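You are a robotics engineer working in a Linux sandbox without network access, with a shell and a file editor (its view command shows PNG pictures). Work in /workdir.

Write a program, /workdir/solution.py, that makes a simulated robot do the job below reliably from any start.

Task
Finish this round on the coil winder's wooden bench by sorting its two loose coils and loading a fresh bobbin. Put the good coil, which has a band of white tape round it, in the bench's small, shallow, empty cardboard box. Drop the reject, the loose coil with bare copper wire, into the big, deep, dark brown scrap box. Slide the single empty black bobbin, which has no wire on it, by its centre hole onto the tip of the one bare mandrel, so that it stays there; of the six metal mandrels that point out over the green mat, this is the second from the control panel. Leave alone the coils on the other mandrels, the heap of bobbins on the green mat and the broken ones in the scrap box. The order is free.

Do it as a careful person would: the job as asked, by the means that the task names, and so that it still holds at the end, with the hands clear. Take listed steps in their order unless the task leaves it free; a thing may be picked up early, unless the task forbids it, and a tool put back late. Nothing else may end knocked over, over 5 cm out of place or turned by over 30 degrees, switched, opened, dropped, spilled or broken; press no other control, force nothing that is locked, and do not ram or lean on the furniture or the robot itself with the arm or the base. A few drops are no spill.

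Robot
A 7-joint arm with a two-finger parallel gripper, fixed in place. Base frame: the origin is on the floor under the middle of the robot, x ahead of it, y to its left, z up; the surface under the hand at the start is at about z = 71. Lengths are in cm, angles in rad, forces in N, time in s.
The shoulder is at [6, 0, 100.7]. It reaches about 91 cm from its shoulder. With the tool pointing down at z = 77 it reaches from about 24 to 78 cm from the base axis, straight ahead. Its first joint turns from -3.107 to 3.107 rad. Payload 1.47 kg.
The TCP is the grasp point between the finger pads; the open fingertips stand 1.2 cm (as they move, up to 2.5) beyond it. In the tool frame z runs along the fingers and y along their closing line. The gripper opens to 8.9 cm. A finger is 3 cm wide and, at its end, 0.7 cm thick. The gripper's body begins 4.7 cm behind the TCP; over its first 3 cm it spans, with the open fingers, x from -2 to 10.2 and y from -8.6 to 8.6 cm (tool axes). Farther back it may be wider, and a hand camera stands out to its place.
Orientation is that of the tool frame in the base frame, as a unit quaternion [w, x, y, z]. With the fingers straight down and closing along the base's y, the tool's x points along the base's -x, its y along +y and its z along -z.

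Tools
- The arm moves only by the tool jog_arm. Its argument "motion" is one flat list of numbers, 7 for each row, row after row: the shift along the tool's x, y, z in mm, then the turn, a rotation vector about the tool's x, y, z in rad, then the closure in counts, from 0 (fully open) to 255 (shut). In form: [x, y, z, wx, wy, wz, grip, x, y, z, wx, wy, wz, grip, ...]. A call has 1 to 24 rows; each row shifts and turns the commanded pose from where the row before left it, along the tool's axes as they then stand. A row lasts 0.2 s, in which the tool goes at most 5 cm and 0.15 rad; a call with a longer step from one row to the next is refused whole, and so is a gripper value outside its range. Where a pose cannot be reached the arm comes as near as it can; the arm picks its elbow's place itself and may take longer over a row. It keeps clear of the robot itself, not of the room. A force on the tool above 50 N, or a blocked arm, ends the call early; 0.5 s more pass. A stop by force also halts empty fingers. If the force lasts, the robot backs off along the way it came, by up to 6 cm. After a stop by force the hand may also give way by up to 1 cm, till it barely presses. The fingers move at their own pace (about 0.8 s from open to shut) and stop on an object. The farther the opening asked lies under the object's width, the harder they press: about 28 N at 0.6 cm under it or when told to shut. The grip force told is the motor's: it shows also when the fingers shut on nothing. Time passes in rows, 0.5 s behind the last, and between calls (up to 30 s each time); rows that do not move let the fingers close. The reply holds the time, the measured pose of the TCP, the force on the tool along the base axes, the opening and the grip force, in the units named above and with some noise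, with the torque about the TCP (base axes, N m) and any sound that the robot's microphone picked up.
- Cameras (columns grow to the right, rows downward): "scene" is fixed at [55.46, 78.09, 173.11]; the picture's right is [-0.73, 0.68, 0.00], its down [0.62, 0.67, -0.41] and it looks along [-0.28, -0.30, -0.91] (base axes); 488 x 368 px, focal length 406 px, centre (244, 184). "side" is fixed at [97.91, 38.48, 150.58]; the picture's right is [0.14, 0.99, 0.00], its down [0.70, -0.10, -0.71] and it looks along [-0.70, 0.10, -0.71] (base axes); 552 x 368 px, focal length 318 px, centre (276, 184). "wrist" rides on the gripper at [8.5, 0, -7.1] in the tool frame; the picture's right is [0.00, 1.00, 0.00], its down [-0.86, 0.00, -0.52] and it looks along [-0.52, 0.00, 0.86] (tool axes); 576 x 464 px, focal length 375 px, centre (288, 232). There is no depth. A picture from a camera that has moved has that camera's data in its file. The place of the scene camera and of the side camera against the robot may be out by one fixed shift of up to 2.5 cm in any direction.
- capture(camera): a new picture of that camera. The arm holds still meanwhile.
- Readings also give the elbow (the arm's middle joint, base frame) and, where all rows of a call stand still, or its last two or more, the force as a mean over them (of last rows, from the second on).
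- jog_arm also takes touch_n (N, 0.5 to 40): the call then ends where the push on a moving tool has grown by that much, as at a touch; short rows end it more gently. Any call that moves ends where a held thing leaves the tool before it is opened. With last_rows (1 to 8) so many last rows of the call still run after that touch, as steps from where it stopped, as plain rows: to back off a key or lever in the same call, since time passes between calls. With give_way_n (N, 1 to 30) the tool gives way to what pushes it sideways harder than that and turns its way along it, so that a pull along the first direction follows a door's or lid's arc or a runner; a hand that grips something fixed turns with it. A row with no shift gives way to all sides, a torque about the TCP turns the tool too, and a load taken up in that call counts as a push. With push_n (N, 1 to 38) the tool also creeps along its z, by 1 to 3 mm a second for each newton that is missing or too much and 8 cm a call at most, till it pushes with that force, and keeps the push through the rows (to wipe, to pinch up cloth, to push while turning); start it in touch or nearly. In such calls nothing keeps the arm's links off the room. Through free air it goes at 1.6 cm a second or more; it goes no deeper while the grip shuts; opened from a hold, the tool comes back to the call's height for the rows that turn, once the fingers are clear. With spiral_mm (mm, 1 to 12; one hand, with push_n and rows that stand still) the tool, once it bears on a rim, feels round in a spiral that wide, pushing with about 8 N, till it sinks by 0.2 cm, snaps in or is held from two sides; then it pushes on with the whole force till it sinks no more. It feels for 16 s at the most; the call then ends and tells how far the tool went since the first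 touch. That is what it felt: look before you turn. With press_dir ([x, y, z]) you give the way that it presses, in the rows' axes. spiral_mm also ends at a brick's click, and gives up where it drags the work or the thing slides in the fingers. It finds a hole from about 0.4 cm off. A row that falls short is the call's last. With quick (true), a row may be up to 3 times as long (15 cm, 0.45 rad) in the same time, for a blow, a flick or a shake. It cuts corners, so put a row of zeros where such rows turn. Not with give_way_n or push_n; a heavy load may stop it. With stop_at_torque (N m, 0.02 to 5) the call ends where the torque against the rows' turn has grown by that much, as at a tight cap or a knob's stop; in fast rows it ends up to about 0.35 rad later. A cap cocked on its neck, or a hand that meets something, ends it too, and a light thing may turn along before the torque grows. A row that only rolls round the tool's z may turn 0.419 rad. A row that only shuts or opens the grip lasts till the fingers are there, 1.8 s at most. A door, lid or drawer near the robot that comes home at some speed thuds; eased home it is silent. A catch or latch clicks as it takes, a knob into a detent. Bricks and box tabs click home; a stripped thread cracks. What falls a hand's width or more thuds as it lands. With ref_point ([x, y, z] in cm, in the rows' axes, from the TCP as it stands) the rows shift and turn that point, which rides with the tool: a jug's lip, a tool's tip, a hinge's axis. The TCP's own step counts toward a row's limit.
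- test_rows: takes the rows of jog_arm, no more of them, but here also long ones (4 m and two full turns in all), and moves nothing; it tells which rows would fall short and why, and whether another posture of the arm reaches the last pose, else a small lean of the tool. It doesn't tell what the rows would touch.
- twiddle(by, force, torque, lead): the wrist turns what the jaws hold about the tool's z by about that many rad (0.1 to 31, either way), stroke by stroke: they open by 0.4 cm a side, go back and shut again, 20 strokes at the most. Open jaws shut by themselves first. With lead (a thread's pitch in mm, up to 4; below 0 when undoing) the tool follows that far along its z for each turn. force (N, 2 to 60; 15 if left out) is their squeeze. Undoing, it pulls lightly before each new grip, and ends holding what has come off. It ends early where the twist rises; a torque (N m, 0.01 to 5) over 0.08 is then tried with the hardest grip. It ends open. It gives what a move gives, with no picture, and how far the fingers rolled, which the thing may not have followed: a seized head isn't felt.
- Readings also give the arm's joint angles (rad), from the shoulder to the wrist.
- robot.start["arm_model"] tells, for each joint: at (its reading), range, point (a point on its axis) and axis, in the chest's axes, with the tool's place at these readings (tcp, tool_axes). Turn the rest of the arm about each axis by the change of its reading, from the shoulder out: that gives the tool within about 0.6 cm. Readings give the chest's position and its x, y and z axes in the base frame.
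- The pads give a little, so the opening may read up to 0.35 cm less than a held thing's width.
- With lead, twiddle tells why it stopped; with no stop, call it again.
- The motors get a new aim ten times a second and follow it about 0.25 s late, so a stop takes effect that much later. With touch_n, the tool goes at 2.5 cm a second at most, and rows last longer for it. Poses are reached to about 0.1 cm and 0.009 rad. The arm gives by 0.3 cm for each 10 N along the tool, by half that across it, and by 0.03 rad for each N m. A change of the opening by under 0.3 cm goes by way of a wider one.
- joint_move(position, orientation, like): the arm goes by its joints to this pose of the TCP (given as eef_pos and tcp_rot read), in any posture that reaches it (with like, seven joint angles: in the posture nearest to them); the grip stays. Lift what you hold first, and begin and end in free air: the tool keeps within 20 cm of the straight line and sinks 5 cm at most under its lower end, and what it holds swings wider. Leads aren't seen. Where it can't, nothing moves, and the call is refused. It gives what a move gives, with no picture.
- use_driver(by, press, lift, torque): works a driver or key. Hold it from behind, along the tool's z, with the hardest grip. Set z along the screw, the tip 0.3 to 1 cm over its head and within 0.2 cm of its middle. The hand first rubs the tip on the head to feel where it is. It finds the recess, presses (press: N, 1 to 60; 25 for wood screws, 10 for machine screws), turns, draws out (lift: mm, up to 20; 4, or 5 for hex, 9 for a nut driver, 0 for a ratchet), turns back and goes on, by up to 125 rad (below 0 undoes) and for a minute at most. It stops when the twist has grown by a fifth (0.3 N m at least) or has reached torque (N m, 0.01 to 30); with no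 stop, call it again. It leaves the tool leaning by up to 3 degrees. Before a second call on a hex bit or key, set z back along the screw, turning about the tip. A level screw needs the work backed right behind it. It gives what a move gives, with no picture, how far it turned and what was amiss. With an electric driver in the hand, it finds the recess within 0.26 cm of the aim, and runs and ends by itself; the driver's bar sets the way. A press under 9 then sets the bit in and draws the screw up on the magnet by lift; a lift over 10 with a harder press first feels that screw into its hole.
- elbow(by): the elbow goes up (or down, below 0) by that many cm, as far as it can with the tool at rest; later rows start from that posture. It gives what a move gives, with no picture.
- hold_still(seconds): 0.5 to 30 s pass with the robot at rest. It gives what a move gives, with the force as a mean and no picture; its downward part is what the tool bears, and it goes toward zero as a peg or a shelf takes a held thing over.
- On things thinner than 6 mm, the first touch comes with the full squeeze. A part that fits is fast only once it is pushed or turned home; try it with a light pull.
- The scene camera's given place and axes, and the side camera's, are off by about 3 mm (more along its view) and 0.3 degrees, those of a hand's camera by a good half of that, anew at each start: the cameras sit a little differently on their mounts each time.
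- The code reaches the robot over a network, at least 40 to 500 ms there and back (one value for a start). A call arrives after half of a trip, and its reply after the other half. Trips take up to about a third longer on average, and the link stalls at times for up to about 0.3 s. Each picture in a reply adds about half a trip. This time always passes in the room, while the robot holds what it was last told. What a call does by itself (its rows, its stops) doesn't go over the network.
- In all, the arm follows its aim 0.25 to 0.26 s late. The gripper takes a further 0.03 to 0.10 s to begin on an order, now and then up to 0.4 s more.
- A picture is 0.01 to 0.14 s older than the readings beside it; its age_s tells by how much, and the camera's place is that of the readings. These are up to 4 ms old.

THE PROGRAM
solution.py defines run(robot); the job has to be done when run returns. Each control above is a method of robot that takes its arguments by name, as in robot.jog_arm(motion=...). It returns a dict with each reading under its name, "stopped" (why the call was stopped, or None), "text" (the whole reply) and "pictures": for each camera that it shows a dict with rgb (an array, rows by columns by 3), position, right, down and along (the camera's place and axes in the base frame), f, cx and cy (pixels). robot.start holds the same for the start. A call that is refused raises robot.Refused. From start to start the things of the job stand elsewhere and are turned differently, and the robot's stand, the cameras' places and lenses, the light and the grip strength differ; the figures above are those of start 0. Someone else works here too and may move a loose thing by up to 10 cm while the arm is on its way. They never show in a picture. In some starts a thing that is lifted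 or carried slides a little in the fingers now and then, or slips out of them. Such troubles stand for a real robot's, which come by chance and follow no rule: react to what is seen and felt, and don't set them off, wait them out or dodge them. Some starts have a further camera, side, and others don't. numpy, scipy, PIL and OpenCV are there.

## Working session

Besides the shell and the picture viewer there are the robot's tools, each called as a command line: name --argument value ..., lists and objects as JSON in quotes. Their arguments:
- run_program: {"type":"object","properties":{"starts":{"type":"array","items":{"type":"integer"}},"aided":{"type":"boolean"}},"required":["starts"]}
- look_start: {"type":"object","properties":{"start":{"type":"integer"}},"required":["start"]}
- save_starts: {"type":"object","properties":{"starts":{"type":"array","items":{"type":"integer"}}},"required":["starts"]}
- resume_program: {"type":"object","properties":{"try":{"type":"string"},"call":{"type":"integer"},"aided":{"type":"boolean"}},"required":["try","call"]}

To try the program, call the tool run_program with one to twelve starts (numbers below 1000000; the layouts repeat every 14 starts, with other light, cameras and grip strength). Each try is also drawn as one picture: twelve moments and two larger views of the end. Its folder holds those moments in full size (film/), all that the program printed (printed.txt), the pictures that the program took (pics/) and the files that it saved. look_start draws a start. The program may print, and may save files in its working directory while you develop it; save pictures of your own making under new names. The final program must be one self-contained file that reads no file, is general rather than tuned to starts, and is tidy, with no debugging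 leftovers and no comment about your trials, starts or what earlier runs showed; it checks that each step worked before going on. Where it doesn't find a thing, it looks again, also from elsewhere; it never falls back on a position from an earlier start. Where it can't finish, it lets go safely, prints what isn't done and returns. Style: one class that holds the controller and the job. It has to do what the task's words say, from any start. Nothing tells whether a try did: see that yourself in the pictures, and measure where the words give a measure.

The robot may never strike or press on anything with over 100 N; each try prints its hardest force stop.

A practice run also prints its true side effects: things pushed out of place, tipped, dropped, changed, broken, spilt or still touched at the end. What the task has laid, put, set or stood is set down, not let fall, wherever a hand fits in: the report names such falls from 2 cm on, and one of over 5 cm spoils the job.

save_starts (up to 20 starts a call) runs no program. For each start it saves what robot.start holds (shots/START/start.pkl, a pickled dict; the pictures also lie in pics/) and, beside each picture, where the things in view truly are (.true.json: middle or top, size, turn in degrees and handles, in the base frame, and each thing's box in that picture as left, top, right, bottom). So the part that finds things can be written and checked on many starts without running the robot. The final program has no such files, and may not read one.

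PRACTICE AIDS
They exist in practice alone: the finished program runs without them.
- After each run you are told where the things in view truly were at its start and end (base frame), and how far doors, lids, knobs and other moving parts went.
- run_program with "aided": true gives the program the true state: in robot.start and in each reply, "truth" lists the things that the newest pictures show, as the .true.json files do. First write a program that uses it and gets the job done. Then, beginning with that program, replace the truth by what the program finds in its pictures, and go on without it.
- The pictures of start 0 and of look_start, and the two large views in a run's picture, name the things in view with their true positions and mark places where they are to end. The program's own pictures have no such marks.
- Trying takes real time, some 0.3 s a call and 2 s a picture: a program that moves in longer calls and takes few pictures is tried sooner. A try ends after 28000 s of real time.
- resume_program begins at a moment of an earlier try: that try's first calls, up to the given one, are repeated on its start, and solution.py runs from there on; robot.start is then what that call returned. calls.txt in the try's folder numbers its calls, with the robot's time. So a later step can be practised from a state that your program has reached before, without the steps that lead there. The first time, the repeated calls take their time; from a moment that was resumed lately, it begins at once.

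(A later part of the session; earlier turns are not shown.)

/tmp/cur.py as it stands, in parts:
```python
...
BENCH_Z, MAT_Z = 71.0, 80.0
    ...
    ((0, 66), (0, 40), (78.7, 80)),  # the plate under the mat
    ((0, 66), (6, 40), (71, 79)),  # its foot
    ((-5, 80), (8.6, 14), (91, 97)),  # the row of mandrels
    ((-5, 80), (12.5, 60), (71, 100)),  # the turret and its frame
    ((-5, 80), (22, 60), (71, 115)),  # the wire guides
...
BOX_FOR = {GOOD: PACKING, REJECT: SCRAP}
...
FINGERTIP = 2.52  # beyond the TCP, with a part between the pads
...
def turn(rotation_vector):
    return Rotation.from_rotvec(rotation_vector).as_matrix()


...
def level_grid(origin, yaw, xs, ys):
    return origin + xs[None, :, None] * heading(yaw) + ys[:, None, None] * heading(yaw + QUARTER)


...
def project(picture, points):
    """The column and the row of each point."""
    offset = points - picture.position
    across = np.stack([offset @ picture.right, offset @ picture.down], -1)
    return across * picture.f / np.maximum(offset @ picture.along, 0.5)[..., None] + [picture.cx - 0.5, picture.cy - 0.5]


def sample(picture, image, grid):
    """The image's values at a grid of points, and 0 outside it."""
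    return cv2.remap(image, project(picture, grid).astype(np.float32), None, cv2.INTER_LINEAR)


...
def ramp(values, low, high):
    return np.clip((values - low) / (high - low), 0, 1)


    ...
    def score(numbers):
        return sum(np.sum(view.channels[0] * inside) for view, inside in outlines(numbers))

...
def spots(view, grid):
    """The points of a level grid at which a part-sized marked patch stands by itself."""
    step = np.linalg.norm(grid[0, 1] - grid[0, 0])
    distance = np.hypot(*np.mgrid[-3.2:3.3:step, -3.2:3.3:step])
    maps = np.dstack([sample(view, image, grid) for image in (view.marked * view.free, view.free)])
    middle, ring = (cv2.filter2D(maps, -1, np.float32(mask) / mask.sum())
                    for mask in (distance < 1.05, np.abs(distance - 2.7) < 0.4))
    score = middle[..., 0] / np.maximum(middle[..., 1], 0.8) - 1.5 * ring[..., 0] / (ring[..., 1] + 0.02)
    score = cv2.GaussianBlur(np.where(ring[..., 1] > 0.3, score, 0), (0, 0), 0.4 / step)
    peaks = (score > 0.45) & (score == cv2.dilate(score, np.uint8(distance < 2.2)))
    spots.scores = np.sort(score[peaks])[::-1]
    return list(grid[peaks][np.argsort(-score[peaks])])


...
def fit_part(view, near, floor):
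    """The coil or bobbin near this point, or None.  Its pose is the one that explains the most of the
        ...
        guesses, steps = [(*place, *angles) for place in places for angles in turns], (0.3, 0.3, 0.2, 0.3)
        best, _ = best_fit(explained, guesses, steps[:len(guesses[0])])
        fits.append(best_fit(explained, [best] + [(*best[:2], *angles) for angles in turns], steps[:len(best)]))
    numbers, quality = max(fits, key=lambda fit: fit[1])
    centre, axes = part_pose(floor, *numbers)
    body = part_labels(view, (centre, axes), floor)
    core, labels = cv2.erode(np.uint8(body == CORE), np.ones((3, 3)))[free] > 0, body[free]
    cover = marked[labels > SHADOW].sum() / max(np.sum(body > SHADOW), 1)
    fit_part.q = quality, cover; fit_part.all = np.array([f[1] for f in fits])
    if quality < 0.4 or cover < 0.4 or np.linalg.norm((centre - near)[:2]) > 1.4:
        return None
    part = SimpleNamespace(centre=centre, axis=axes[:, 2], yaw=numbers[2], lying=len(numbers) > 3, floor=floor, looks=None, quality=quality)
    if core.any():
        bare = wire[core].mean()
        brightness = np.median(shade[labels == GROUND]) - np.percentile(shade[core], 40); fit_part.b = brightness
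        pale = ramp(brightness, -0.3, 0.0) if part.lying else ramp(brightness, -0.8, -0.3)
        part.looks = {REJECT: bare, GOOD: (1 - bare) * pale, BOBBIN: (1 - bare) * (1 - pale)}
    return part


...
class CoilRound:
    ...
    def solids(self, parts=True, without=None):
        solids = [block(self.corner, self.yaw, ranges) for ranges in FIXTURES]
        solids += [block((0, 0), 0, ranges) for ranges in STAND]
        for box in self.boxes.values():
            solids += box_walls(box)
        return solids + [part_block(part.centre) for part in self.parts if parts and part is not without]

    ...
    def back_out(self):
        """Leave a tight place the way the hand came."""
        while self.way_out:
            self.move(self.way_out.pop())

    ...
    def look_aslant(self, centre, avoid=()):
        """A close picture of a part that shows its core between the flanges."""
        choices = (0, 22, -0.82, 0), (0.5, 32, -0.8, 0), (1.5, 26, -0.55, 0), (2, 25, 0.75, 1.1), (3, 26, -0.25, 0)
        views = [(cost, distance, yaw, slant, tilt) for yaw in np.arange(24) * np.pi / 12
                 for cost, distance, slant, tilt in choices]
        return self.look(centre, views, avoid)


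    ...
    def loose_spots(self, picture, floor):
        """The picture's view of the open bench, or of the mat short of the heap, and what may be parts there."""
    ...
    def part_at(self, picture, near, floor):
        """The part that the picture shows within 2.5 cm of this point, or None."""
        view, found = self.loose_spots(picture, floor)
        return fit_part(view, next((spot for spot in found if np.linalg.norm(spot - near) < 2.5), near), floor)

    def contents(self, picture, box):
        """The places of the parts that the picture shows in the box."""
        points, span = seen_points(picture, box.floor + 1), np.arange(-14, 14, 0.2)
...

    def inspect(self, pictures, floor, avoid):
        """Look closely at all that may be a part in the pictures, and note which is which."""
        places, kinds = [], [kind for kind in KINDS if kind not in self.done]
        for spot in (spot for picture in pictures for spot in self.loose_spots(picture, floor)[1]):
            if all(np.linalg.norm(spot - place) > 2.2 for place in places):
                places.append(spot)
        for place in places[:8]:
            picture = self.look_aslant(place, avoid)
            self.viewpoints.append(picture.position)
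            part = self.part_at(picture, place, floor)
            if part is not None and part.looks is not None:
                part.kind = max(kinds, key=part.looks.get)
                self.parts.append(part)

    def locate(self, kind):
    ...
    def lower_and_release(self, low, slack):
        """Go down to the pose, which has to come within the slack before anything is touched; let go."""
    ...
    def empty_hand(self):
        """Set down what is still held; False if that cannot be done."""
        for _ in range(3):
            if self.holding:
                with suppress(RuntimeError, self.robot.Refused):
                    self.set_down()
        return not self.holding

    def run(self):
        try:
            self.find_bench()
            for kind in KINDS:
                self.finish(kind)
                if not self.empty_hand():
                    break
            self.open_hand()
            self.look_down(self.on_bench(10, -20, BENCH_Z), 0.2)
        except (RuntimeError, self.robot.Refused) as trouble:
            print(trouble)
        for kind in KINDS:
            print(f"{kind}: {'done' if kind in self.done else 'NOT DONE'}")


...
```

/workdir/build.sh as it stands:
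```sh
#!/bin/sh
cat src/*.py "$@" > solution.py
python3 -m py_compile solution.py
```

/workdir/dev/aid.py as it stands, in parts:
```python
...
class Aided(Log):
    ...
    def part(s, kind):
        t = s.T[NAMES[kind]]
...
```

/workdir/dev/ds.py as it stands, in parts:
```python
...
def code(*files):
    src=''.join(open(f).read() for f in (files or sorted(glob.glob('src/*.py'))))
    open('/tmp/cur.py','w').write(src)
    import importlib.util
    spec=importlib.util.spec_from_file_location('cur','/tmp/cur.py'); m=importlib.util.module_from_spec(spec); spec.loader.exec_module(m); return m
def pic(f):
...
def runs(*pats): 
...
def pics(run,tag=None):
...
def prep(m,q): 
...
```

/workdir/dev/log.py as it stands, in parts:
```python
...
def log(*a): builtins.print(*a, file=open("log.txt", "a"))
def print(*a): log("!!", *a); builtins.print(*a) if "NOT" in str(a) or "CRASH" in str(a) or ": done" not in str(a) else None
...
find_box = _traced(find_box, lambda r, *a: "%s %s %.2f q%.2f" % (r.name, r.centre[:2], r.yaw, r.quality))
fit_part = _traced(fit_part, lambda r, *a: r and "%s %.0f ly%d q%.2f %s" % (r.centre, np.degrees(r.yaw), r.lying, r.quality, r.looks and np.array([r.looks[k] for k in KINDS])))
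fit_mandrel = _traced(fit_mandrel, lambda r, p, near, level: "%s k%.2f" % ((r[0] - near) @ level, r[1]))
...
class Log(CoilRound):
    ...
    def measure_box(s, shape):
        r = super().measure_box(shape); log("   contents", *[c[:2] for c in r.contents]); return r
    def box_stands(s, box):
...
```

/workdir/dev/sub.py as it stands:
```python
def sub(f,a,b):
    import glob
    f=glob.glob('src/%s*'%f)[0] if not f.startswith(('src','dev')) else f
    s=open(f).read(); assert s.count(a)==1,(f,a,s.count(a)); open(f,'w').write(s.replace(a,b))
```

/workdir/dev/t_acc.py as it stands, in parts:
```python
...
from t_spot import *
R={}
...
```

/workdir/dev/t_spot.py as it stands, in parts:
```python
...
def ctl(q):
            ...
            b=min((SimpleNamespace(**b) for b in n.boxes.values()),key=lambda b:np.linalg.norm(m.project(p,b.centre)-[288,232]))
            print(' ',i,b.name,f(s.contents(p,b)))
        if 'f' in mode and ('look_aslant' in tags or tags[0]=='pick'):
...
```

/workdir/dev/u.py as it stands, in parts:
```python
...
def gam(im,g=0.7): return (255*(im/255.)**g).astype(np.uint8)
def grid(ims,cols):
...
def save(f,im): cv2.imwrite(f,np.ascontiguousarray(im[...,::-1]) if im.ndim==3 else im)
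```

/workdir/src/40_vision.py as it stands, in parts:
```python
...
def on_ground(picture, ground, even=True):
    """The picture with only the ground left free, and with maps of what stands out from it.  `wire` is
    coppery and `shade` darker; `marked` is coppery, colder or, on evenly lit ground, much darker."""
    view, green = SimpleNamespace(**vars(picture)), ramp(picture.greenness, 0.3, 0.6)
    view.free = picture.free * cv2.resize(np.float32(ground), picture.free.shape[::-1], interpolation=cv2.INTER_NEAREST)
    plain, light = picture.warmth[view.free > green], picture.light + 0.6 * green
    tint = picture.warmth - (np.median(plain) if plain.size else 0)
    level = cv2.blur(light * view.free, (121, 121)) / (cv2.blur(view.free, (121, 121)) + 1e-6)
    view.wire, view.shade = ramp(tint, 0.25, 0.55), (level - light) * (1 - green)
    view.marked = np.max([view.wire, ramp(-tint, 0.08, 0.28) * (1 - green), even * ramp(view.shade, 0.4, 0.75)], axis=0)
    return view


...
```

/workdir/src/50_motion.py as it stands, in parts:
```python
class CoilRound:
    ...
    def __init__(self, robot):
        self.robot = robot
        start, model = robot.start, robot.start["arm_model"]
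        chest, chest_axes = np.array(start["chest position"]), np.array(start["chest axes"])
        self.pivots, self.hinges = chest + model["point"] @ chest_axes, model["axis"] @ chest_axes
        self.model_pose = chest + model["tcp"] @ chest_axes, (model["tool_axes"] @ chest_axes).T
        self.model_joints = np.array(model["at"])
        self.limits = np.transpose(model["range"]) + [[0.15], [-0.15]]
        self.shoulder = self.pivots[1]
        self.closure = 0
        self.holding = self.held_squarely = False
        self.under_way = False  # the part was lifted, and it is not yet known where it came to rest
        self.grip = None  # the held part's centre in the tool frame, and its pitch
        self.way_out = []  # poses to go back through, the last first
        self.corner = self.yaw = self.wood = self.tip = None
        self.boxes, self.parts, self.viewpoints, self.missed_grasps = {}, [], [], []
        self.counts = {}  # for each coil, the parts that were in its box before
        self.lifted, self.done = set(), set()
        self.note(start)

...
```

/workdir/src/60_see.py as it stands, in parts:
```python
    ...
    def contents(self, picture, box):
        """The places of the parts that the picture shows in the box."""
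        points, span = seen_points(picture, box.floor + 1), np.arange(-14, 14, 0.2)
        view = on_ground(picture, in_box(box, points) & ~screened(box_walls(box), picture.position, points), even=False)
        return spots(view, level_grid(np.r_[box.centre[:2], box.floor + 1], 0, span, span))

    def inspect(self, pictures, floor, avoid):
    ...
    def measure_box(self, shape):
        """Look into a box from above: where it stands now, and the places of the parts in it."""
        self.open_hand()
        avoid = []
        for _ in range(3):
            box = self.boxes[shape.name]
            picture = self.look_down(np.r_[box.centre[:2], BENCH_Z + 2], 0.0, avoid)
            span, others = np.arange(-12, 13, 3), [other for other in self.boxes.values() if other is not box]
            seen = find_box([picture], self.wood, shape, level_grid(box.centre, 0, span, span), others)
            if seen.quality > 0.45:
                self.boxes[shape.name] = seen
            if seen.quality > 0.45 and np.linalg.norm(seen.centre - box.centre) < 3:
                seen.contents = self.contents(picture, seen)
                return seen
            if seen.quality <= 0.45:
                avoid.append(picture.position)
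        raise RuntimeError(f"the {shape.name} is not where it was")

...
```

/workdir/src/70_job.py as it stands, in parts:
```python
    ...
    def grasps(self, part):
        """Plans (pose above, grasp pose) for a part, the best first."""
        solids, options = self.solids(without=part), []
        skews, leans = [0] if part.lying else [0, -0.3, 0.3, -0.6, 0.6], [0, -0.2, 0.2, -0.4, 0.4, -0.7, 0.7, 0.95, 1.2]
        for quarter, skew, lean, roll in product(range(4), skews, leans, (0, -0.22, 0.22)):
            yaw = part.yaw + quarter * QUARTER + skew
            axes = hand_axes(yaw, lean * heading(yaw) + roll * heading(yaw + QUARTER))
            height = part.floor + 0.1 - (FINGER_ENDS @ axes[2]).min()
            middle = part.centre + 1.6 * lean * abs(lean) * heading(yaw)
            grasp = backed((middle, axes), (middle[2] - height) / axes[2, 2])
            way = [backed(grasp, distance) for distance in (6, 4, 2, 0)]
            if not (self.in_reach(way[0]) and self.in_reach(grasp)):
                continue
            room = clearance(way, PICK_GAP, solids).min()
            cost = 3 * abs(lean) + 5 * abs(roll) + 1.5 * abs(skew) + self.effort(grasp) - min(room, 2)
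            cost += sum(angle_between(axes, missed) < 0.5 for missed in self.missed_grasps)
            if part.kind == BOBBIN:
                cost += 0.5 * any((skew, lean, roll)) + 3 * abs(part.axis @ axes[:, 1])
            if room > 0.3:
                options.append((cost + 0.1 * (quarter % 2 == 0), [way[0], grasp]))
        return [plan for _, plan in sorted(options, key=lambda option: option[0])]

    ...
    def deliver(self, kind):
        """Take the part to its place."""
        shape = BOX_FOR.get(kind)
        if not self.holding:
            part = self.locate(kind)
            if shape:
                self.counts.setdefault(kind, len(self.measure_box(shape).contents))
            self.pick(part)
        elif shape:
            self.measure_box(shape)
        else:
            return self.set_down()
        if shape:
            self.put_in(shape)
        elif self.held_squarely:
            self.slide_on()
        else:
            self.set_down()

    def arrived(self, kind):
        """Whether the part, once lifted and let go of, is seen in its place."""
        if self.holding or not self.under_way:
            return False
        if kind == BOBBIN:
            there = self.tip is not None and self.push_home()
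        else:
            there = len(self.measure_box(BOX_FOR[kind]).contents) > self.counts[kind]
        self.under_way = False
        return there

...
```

View /tmp/o.png

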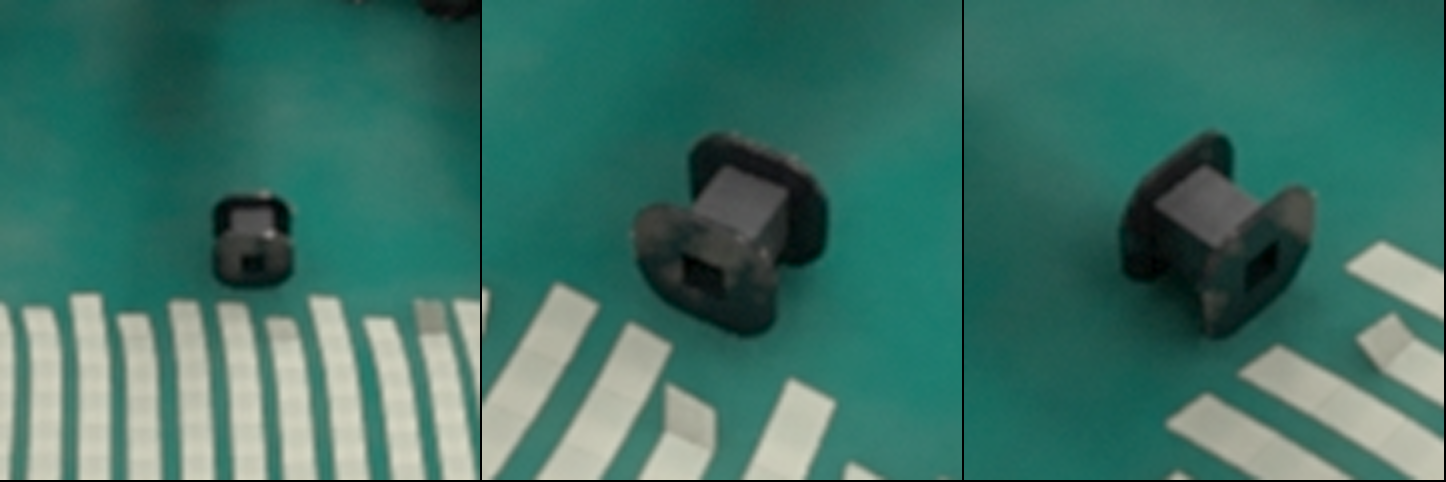

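```bash
cd /workdir; python3 dev/t_ov.py 024_start409 m20 m27 m34 023_start409 m15 022_start411 m15 m16 022_start409 m15 022_start410 m15
```

```text
m20 -0.54 [36.51 81.44 80.95] [0.52 0.   0.48]
m27 -0.30 [37.53 80.48 81.26] [0. 0. 1.]
m34 -0.48 [36.53 81.5  80.95] [0.63 0.   0.37]
m15 -0.43 [31.54 76.88 81.26] [0. 0. 1.]
m15 -0.63 [41.61 76.92 81.26] [0. 0. 1.]
m16 -0.33 [41.67 76.27 81.26] [0. 0. 1.]
m15 -0.94 [34.07 73.49 80.95] [0. 0. 1.]
m15 -0.93 [28.56 72.96 80.95] [0. 0. 1.]
```

View /tmp/o.png

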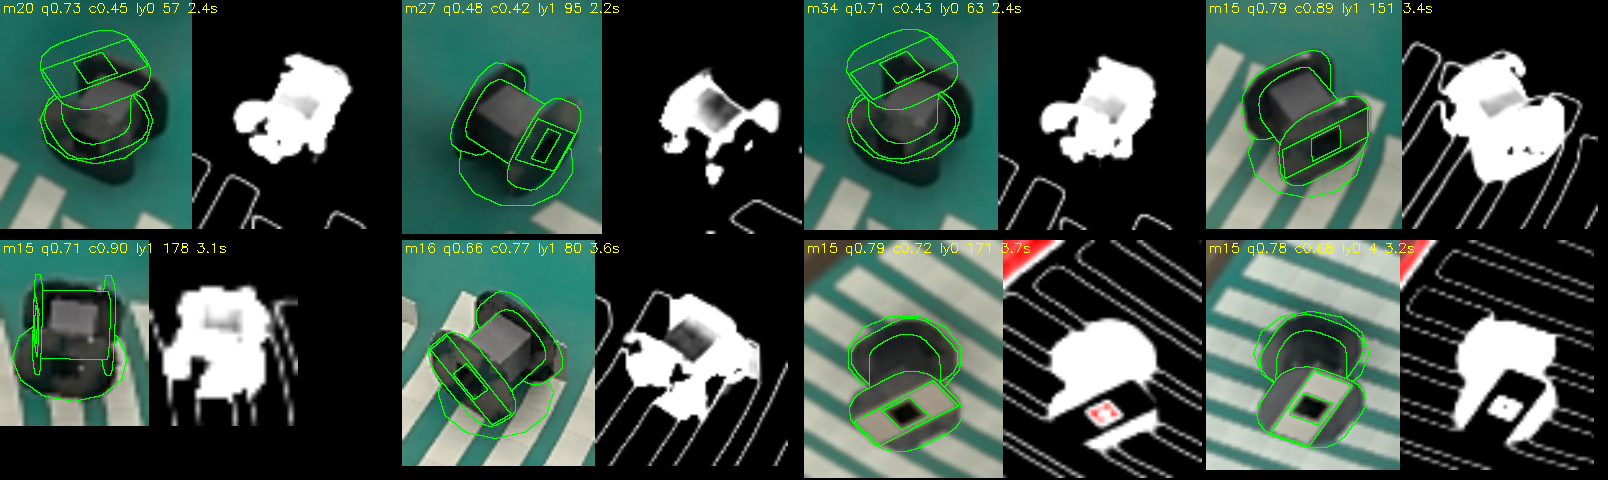

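```bash
cd /workdir; python3 - <<'E'
import sys; sys.path.insert(0,'dev')
from ds import *
m=code(); ims=[]
for r,i,c in (('024_start409',20,(37.3,80.4,81.2)),('024_start409',27,(37.3,80.4,81.2)),('022_start411',16,(41.67,76.27,81.26)),('023_start409',16,(31.5,76.8,81.3))):
    q=pic(f'runs/{r}/p{i:03d}.pkl'); p=prep(m,q)
    c=m.project(p,np.array(c)).astype(int); sl=np.s_[c[1]-60:c[1]+60,c[0]-60:c[0]+60]
    g=p.greenness[sl]; l=p.light[sl]; 
    print(r,i,'mat green',np.percentile(g[:15],[5,50,95]),'light',np.percentile(l[:15],[5,50,95]),'part green',np.percentile(g[48:72,48:72],[5,50,75,95]),'light',np.percentile(l[48:72,48:72],[5,50,75,95]))
    cm=lambda a,lo,hi:cv2.applyColorMap(np.uint8(255*np.clip((a-lo)/(hi-lo),0,1)),cv2.COLORMAP_JET)[...,::-1]
    ims+=[cv2.resize(x,None,fx=2,fy=2) for x in (gam(q.rgb)[sl],cm(g,0,1.5),cm(l-np.median(l),-1.5,0.5))]
save('/tmp/o.png',grid(ims,6))
E
```

```text
024_start409 20 mat green [1.05 1.56 2.  ] light [4.05 4.28 4.49] part green [-0.    0.09  0.27  0.58] light [2.17 3.63 3.93 4.06]
024_start409 27 mat green [0.98 1.1  1.47] light [4.24 4.42 4.48] part green [-0.01  0.26  0.68  0.98] light [2.1  3.27 3.96 4.19]
022_start411 16 mat green [1.03 1.31 1.66] light [4.29 4.68 4.72] part green [-0.04 -0.01  0.09  0.65] light [2.65 4.01 4.48 4.56]
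023_start409 16 mat green [0.02 1.42 1.66] light [4.35 4.47 5.03] part green [-0.01 -0.    0.    0.08] light [3.81 5.05 5.06 5.07]
```

View /tmp/o.png

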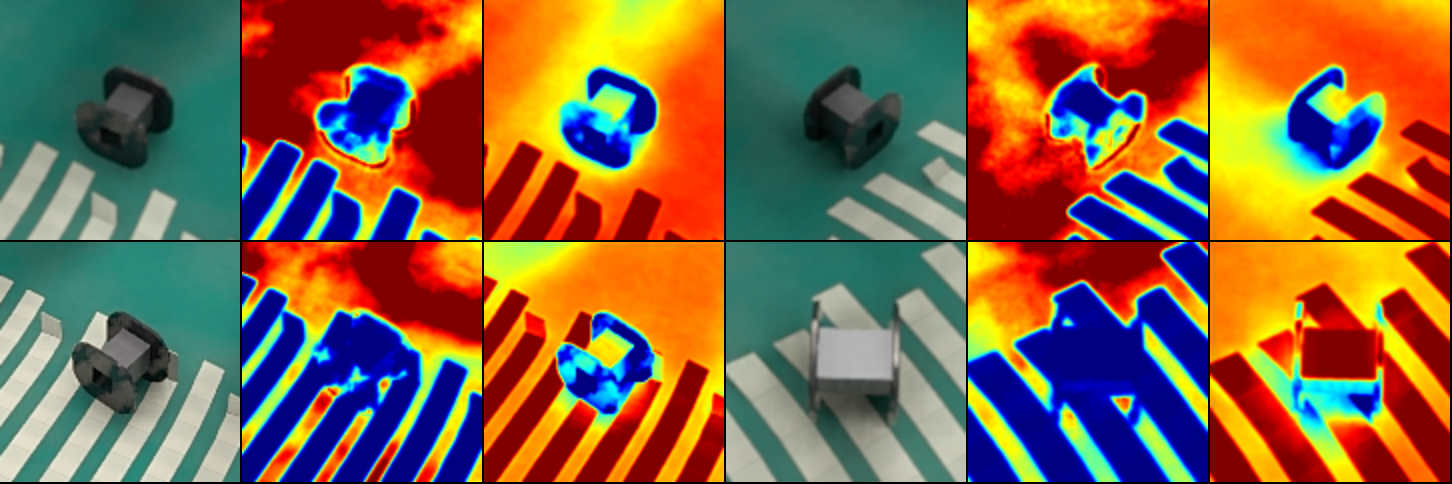

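```bash
cd /workdir; python3 - <<'E'
import sys; sys.path.insert(0,'dev')
from sub import sub
sub('40',"view.wire, view.shade = ramp(tint, 0.25, 0.55), (level - light) * (1 - green)","view.wire, view.shade = ramp(tint, 0.25, 0.55), level - light - green * np.minimum(level - light, 0.2)")
sub('70',"        solids, options = self.solids(without=part), []\n        skews","        solids, options = [solid for solid in self.solids(without=part) if solid[0][2] + solid[2][2] > part.floor + 0.1], []\n        skews")
E
python3 dev/t_ov.py 024_start409 m20 m27 m34 023_start409 m15 022_start411 m15 m16 022_start409 m15 022_start410 m15;  python3 dev/t_spot.py m '02[1-5]_*' | grep mat | sort | uniq -c
```

```text
m20 -0.39 [37.33 80.57 81.26] [0. 0. 1.]
m27 -0.38 [37.38 80.43 81.26] [0. 0. 1.]
m34 -0.38 [37.35 80.55 81.26] [0. 0. 1.]
m15 -0.42 [31.57 76.85 81.26] [0. 0. 1.]
m15 -0.39 [41.52 76.27 81.26] [0. 0. 1.]
m16 -0.33 [41.69 76.26 81.26] [0. 0. 1.]
m15 -0.94 [34.07 73.49 80.95] [0. 0. 1.]
m15 -0.95 [28.53 72.94 80.95] [0. 0. 1.]
      1   14 mat (18 5 0.65)
      1   14 mat (3 9 0.51)
      1   14 mat (6 7 0.81)
      1   14 mat (9 3 0.64)
      1   14 mat (9 3 0.67)
      1   15 mat (11 6 0.80)
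      1   15 mat (16 6 0.65)
      1   15 mat (17 7 0.76)
      1   18 mat (3 4 0.73)
      1   19 mat 
      1   19 mat (12 10 0.84)
      1   20 mat (18 5 0.65)
      1   20 mat (2 9 0.50)
      1   21 mat (11 7 0.79)
      1   22 mat (6 7 0.81)
      1   22 mat (9 3 0.64)
      1   23 mat (17 7 0.75)
      1   24 mat 
      1   26 mat (12 10 0.72)
      1   26 mat (18 5 0.65)
      1   26 mat (3 9 0.48)
      1   27 mat (11 6 0.78)
      1   30 mat (6 7 0.80)
      1   30 mat (9 3 0.63)
      1   31 mat (17 7 0.74)
      1   32 mat (18 5 0.65)
      1   32 mat (3 9 0.50)
      1   33 mat 
      1   33 mat (11 7 0.79)
      1   33 mat (12 10 0.85)
      1   38 mat 
      1   38 mat (18 5 0.66)
      1   38 mat (3 9 0.54)
      1   38 mat (6 7 0.80)
      1   38 mat (9 3 0.64)
      1   39 mat (11 7 0.80)
      1   39 mat (17 7 0.76)
      1   40 mat (12 11 0.74)
      1   44 mat 
      1   44 mat (18 5 0.65)
      1   44 mat (3 9 0.52)
      1   45 mat (11 7 0.79)
      1   46 mat (6 7 0.80)
      1   46 mat (9 3 0.65)
      1   47 mat (12 10 0.86)
      1   47 mat (17 7 0.74)
      1   50 mat (18 5 0.66)
      1   50 mat (2 9 0.53)
      1   51 mat (11 6 0.78)
      1   54 mat (6 7 0.79)
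      1   54 mat (9 3 0.64)
      1   55 mat (17 7 0.75)
      1   62 mat (6 7 0.80)
      1   62 mat (9 3 0.63)
      1   63 mat (17 7 0.75)
      1   70 mat (6 7 0.80)
      1   70 mat (9 3 0.63)
      1   71 mat (17 7 0.73)
      1   78 mat (6 7 0.81)
      1   78 mat (9 3 0.65)
      1   79 mat (17 7 0.75)
      1   86 mat (6 7 0.80)
      1   86 mat (9 3 0.63)
      1   87 mat (17 7 0.74)
      1   94 mat (6 7 0.80)
      1   94 mat (9 3 0.65)
      1   95 mat (17 7 0.75)
```

View /tmp/o.png

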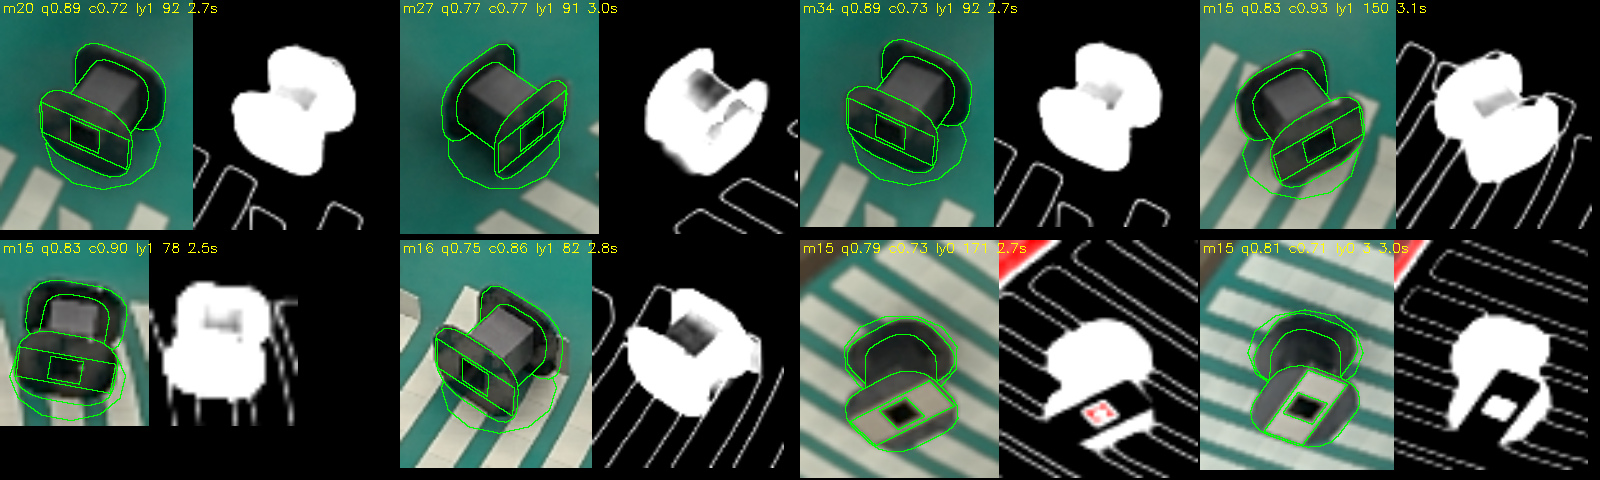

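```bash
cd /workdir; python3 - <<'E'
import sys; sys.path.insert(0,'dev')
from sub import sub
sub('60','''        """The places of the parts that the picture shows in the box."""''','''        """The places of the parts that the picture shows in the box, and the area that they cover."""''')
sub('60','''        return spots(view, level_grid(np.r_[box.centre[:2], box.floor + 1], 0, span, span))
''','''        grid = level_grid(np.r_[box.centre[:2], box.floor + 1], 0, span, span)
        return spots(view, grid), np.sum(cv2.blur(sample(view, view.marked * view.free, grid), (5, 5)) > 0.5) * 0.2 ** 2
''')
sub('60','seen.contents = self.contents(picture, seen)','seen.contents, seen.covered = self.contents(picture, seen)')
sub('60','where it stands now, and the places of the parts in it','where it stands now, and what is in it')
sub('50','self.counts = {}  # for each coil, the parts that were in its box before','self.covered = {}  # for each coil, the area that was covered in its box before')
sub('70','self.counts.setdefault(kind, len(self.measure_box(shape).contents))','self.covered.setdefault(kind, self.measure_box(shape).covered)')
sub('70','there = len(self.measure_box(BOX_FOR[kind]).contents) > self.counts[kind]','there = self.measure_box(BOX_FOR[kind]).covered > self.covered[kind] + 1.8')
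sub('dev/log.py','log("   contents", *[c[:2] for c in r.contents])','log("   contents %.1f" % r.covered, *[c[:2] for c in r.contents])')
sub('dev/t_spot.py','f(s.contents(p,b))','f(s.contents(p,b)[0])')
E
grep -n "no plans\|no clear" -B6 runs/025_start423/log.txt | cut -c1-150 | head -30; grep -n "hop failed" -B3 -A3 runs/025_*/log.txt | cut -c1-190; python3 dev/t_acc.py '01[1-6]_*'
```

```text
81-  p027 look_down overview locate
82-   .find_box scrap box [ 1.72 73.83] 2.58 q0.73
83-   .find_box packing box [63.28 37.87] -0.01 q0.78
84-   to look 0 [ 17.76 -34.58  79.91] tw -1.0 lean 0.00 room 8.3 [ 0.76  0.36  0.    2.09 -0.01  0.68  1.02]
85-  p028 look_aslant inspect locate
86-   .fit_part [35.57 37.03 71.95] 79 ly0 q0.92 [0. 0. 1.]
87:   no plans to look
88:!! reject coil: no clear way to look
runs/025_start412/log.txt-33-   .find_box packing box [51.02 34.16] -0.41 q0.85
runs/025_start412/log.txt-34-   contents [50.82 34.16]
runs/025_start412/log.txt-35-== reject coil t=76 calls=33 pics=11
runs/025_start412/log.txt:36:   hop failed [ 1.5   0.01 -0.    1.93  0.05  0.7  -0.09] [ 0.94  0.01  0.56  1.93  0.04  0.7  -0.08]
runs/025_start412/log.txt-37-   to look 1 [-15.27 -14.76 104.67] tw 0.1 lean 0.75 room 17.9 [ 1.49 -0.33  0.02  2.49  0.2   0.24 -0.23]
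runs/025_start412/log.txt-38-  p011 look_down measure_box measure_box
runs/025_start412/log.txt-39-   .find_box scrap box [ 9.74 62.51] -0.30 q0.79
--
runs/025_start415/log.txt-1-  p000 find_bench
runs/025_start415/log.txt-2-   .find_mat q0.85
runs/025_start415/log.txt-3-== good coil t=1 calls=2 pics=1
runs/025_start415/log.txt:4:   hop failed [-1.18 -0.92  0.48  2.15  0.56  1.55  1.33] [-1.57 -0.94  0.72  1.85  0.63  2.01  2.34]
runs/025_start415/log.txt-5-   to look 1 [-14.    -8.63 106.95] tw 0.2 lean 0.40 room 13.6 [-0.29 -0.34  0.01  2.23  0.14  0.88 -0.36]
runs/025_start415/log.txt-6-  p001 look_down overview locate
runs/025_start415/log.txt-7-   to look 0 [ 10.   -30.64 105.24] tw 1.0 lean 0.70 room 21.5 [-1.25 -0.38 -0.05  2.33  0.74  1.11 -1.61]
('look', 'good coil') 18 mean [ 0.19  0.98  0.    0.87  0.88 -0.23] max [ 0.43  3.43  0.    0.89  0.99 -0.05] min [ 0.83  0.73 -0.39]
('look', 'reject coil') 18 mean [ 0.19  1.59  0.    0.9   0.84 -0.82] max [ 0.42  3.85  0.    0.92  0.87 -0.66] min [ 0.85  0.78 -0.97]
('look', 'empty bobbin') 18 mean [ 0.18  1.41  0.    0.93  0.98 -0.86] max [ 0.42  2.72  0.    0.95  1.   -0.74] min [ 0.89  0.89 -1.1 ]
('recheck', 'good coil') 18 mean [ 0.16  0.55  0.    0.92  1.   -0.26] max [0.35 1.32 0.   0.94 1.   0.03] min [ 0.88  1.   -1.1 ]
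('recheck', 'reject coil') 18 mean [ 0.18  0.6   0.    0.91  0.77 -0.77] max [ 0.33  1.73  0.    0.93  0.87 -0.56] min [ 0.86  0.64 -0.99]
('recheck', 'empty bobbin') 11 mean [ 0.17  0.44  0.    0.94  0.95 -0.84] max [ 0.35  1.19  0.    0.96  1.   -0.7 ] min [ 0.91  0.79 -1.  ]
```

```bash
cd /workdir; python3 dev/t_spot.py o '025_*' | awk '/runs/{printf "\n%s",$0;next}{printf " |%s",$0}' | sed 's/  */ /g; s/ov //g' | cut -c1-330
```

```text
runs/025_start412 | 1 (16 -17 0.92) | 2 (16 -17 0.94) (8 -20 0.91) (11 -37 0.90) | 3 (15 -16 0.93) (8 -19 0.92) (11 -37 0.91)
runs/025_start413 | 1 (-3 -9 0.94) (11 -13 0.91) (18 -7 0.90) | 2 (18 -7 0.94) (-3 -9 0.93) (11 -13 0.92) | 3 (18 -7 0.91) (11 -13 0.90)
runs/025_start414 | 1 (-5 -30 0.93) (18 -18 0.91) | 2 (17 -18 0.94) (-5 -30 0.92) (11 -33 0.90) | 3 (11 -33 0.93) (17 -18 0.92)
runs/025_start415 | 1 (-4 -24 0.93) (17 -14 0.92) | 2 (17 -14 0.94) (-4 -24 0.93) (10 -28 0.87) | 3 (17 -14 0.93) (10 -28 0.93)
runs/025_start416 | 1 (17 -2 0.90) (8 -16 0.60) | 2 (17 -2 0.93) (7 -17 0.90) (10 -26 0.88) (32 3 0.48) | 3 (10 -26 0.93) (7 -16 0.92) (16 -1 0.91)
runs/025_start417 | 1 (17 -11 0.92) (12 -32 0.92) (33 4 0.50) (41 4 0.50) | 2 (17 -11 0.94) (-1 -16 0.93) (12 -32 0.88) (40 3 0.51) (32 3 0.50) | 3 (-1 -16 0.91) (17 -11 0.91)
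runs/025_start418 | 1 (17 -19 0.92) (-8 -25 0.90) | 2 (-8 -25 0.94) (18 -20 0.93) (12 -31 0.90) | 3 (12 -31 0.93) (18 -20 0.93)
runs/025_start419 | 1 (15 -23 0.94) (6 -32 0.92) | 2 (15 -23 0.93) (6 -32 0.87) (-6 -29 0.53) | 3 (-7 -29 0.93) (15 -23 0.77)
runs/025_start420 | 1 (-4 -20 0.93) (13 -8 0.92) | 2 (13 -8 0.94) (-4 -20 0.93) (8 -30 0.87) | 3 (8 -29 0.93) (13 -8 0.91)
runs/025_start421 | 1 (16 -16 0.91) (5 -22 0.90) (9 -37 0.85) | 2 (16 -16 0.94) (5 -22 0.90) (10 -37 0.84) | 3 (16 -16 0.92)
runs/025_start422 | 1 (-3 -15 0.93) (17 -9 0.90) | 2 (17 -9 0.94) (-4 -15 0.94) (7 -18 0.89) | 3 (17 -9 0.92) (7 -18 0.92)
runs/025_start423 | 1 (3 -14 0.94) (16 -11 0.91) | 2 (16 -11 0.95) (3 -14 0.91) (11 -33 0.88) | 3 (16 -11 0.93) (11 -33 0.92) (4 -14 0.91) | 15 | 16 (11 -33 0.87) | 17 (11 -33 0.93) | 20 (11 -33 0.89) | 21 (11 -33 0.90) | 22 | 25 (10 -33 0.92) (57 5 0.49) | 26 (10 -33 0.90) | 27 | 29 (11 -33 0.93) | 30 (11 -33 0.88) | 31 | 34 (1
```

```bash
cd /workdir; grep -h "fit_part" runs/025_start416/log.txt runs/025_start417/log.txt | head -20; cat > dev/t_ring.py <<'E'
import sys; sys.path.insert(0,'dev')
from t_spot import *
ims=[]
for r in runs(*sys.argv[1:]):
    for q in pics(r,'inspect'):
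        if 'look_aslant' not in q.tags: continue
        s=ctl(q); p=prep(m,q)
        # the target of the view
        for floor in (71.,):
            v,S=s.loose_spots(p,floor)
            for x in S:
                b=(x-q.corner)@m.turn(q.yaw*m.UP)
                if b[0]>25 and b[1]>-6:
                    t=m.fit_part(v,x,floor); print(r,q.file[-8:],b[:2],'q%.2f c%.2f'%m.fit_part.q,t and t.looks)
        if r[-3:] in('416','417'): ims.append(gam(q.rgb))
save('/tmp/o.png',grid([cv2.resize(i,None,fx=.6,fy=.6) for i in ims],5))
E
python3 dev/t_ring.py '025_*' '01[89]_*'
```

```text
   .fit_part [52.64 43.65 71.95] 129 ly0 q0.88 [0.98 0.02 0.  ]
   .fit_part [35.51 39.79 71.95] 58 ly0 q0.84 [0.   0.74 0.26]
   .fit_part [30.7  31.45 71.95] 87 ly0 q0.83 [0.03 0.   0.97]
   .fit_part None
   .fit_part [52.95 43.39 71.95] 129 ly0 q0.89 None
   .fit_part [35.52 39.41 71.95] 52 ly0 q0.92 [0.02 0.71 0.27]
   .fit_part [30.8  31.08 71.95] 87 ly0 q0.94 [0.06 0.   0.94]
   .fit_part [ 48.42 -42.09  71.95] 83 ly0 q0.87 [0.95 0.05 0.  ]
   .fit_part [ 27.64 -36.22  71.95] 106 ly0 q0.92 [0.24 0.   0.76]
   .fit_part None
   .fit_part None
   .fit_part [ 43.91 -24.    71.95] 93 ly0 q0.90 [0.   0.77 0.23]
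   .fit_part [ 48.47 -42.34  71.95] 83 ly0 q0.92 [1. 0. 0.]
   .fit_part [ 44.14 -23.97  71.95] 93 ly0 q0.91 [0.   0.68 0.32]
   .fit_part [ 27.44 -36.38  71.95] 106 ly0 q0.92 [0. 0. 1.]
runs/025_start416 p004.pkl [31.   2.8] q0.64 c0.64 None
runs/025_start417 p006.pkl [32.2  4. ] q0.36 c0.44 None
runs/025_start417 p006.pkl [40.2  4. ] q0.34 c0.58 None
runs/019_start402 p068.pkl [33.   2.2] q0.28 c0.51 None
```

View /tmp/o.png

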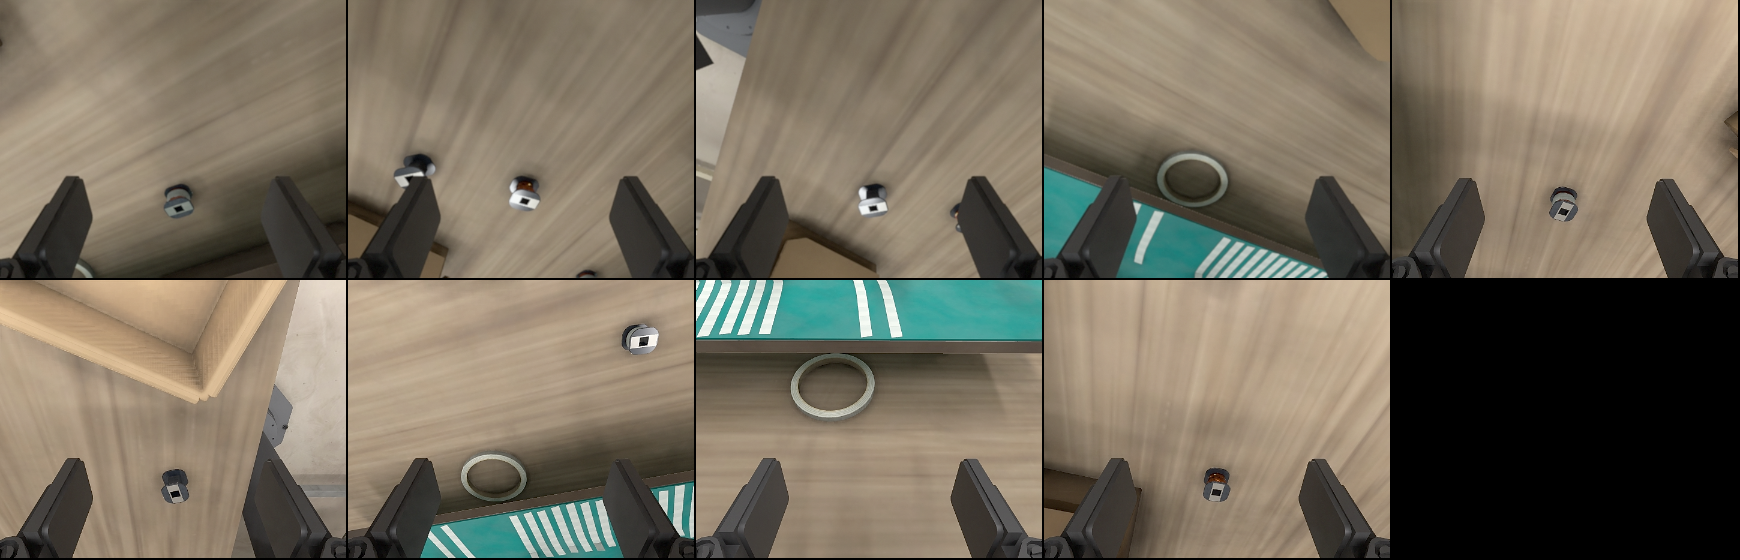

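```bash
cd /workdir; python3 - <<'E'
import sys; sys.path.insert(0,'dev')
from sub import sub
sub('10',"    ((0, 66), (6, 40), (71, 79)),  # its foot\n","    ((0, 66), (6, 40), (71, 79)),  # its foot\n    ((28, 48), (-2, 10), (71, 72.5)),  # the roll of tape under it\n")
sub('40',"    spots.scores = np.sort(score[peaks])[::-1]\n","")
sub('40',"    fit_part.q = quality, cover; fit_part.all = np.array([f[1] for f in fits])\n","")
sub('40',"quality < 0.4 or cover","quality < 0.45 or cover")
sub('40',", looks=None, quality=quality)",", looks=None)")
sub('40',"; fit_part.b = brightness","")
sub('dev/log.py','"%s %.0f ly%d q%.2f %s" % (r.centre, np.degrees(r.yaw), r.lying, r.quality,','"%s %.0f ly%d %s" % (r.centre, np.degrees(r.yaw), r.lying,')
sub('dev/ds.py',"    open('/tmp/cur.py','w')","""    for a,b in (("    return list(grid[peaks]","    spots.scores = np.sort(score[peaks])[::-1]\\n"),("    if quality < 0.45 or cover","    fit_part.q = quality, cover; fit_part.all = np.array([f[1] for f in fits])\\n"),("        pale = ramp(","        fit_part.b = brightness\\n"),("    if core.any():","    part.quality = quality\\n")):
        assert a in src, a; src=src.replace(a,b+a)
    open('/tmp/cur.py','w')""")
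sub('60','''            picture = self.look_aslant(place, avoid)
            self.viewpoints.append(picture.position)
            part = self.part_at(picture, place, floor)
            if part is not None and part.looks is not None:
                part.kind = max(kinds, key=part.looks.get)
                self.parts.append(part)
''','''            with suppress(RuntimeError):
                picture = self.look_aslant(place, avoid)
                self.viewpoints.append(picture.position)
                part = self.part_at(picture, place, floor)
                if part is not None and part.looks is not None:
                    part.kind = max(kinds, key=part.looks.get)
                    self.parts.append(part)
''')
sub('70','''        """Set down what is still held; False if that cannot be done."""''','''        """Set down what is still held: on an open place or, failing that, on whatever is below."""''')
sub('70','''        return not self.holding

''','''        if self.holding:
            self.back_out()
            self.way_out = [self.aim]
            self.lower_and_release((np.r_[self.aim[0][:2], BENCH_Z + FINGERTIP], self.aim[1]), np.inf)

''')
sub('70','''                if not self.empty_hand():
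                    break
''','''                self.empty_hand()
''')
E
awk 'length>120{print FILENAME":"FNR": "length}' src/*.py; python3 dev/t_ring.py '025_start41[67]'; ./build.sh dev/log.py dev/x_mat.py
```

```text
src/40_vision.py:7: 121
src/40_vision.py:242: 121
src/40_vision.py:268: 123
src/60_see.py:146: 122
src/70_job.py:6: 124
src/70_job.py:79: 126
src/70_job.py:84: 121
src/70_job.py:86: 125
src/70_job.py:97: 122
src/70_job.py:113: 126
```

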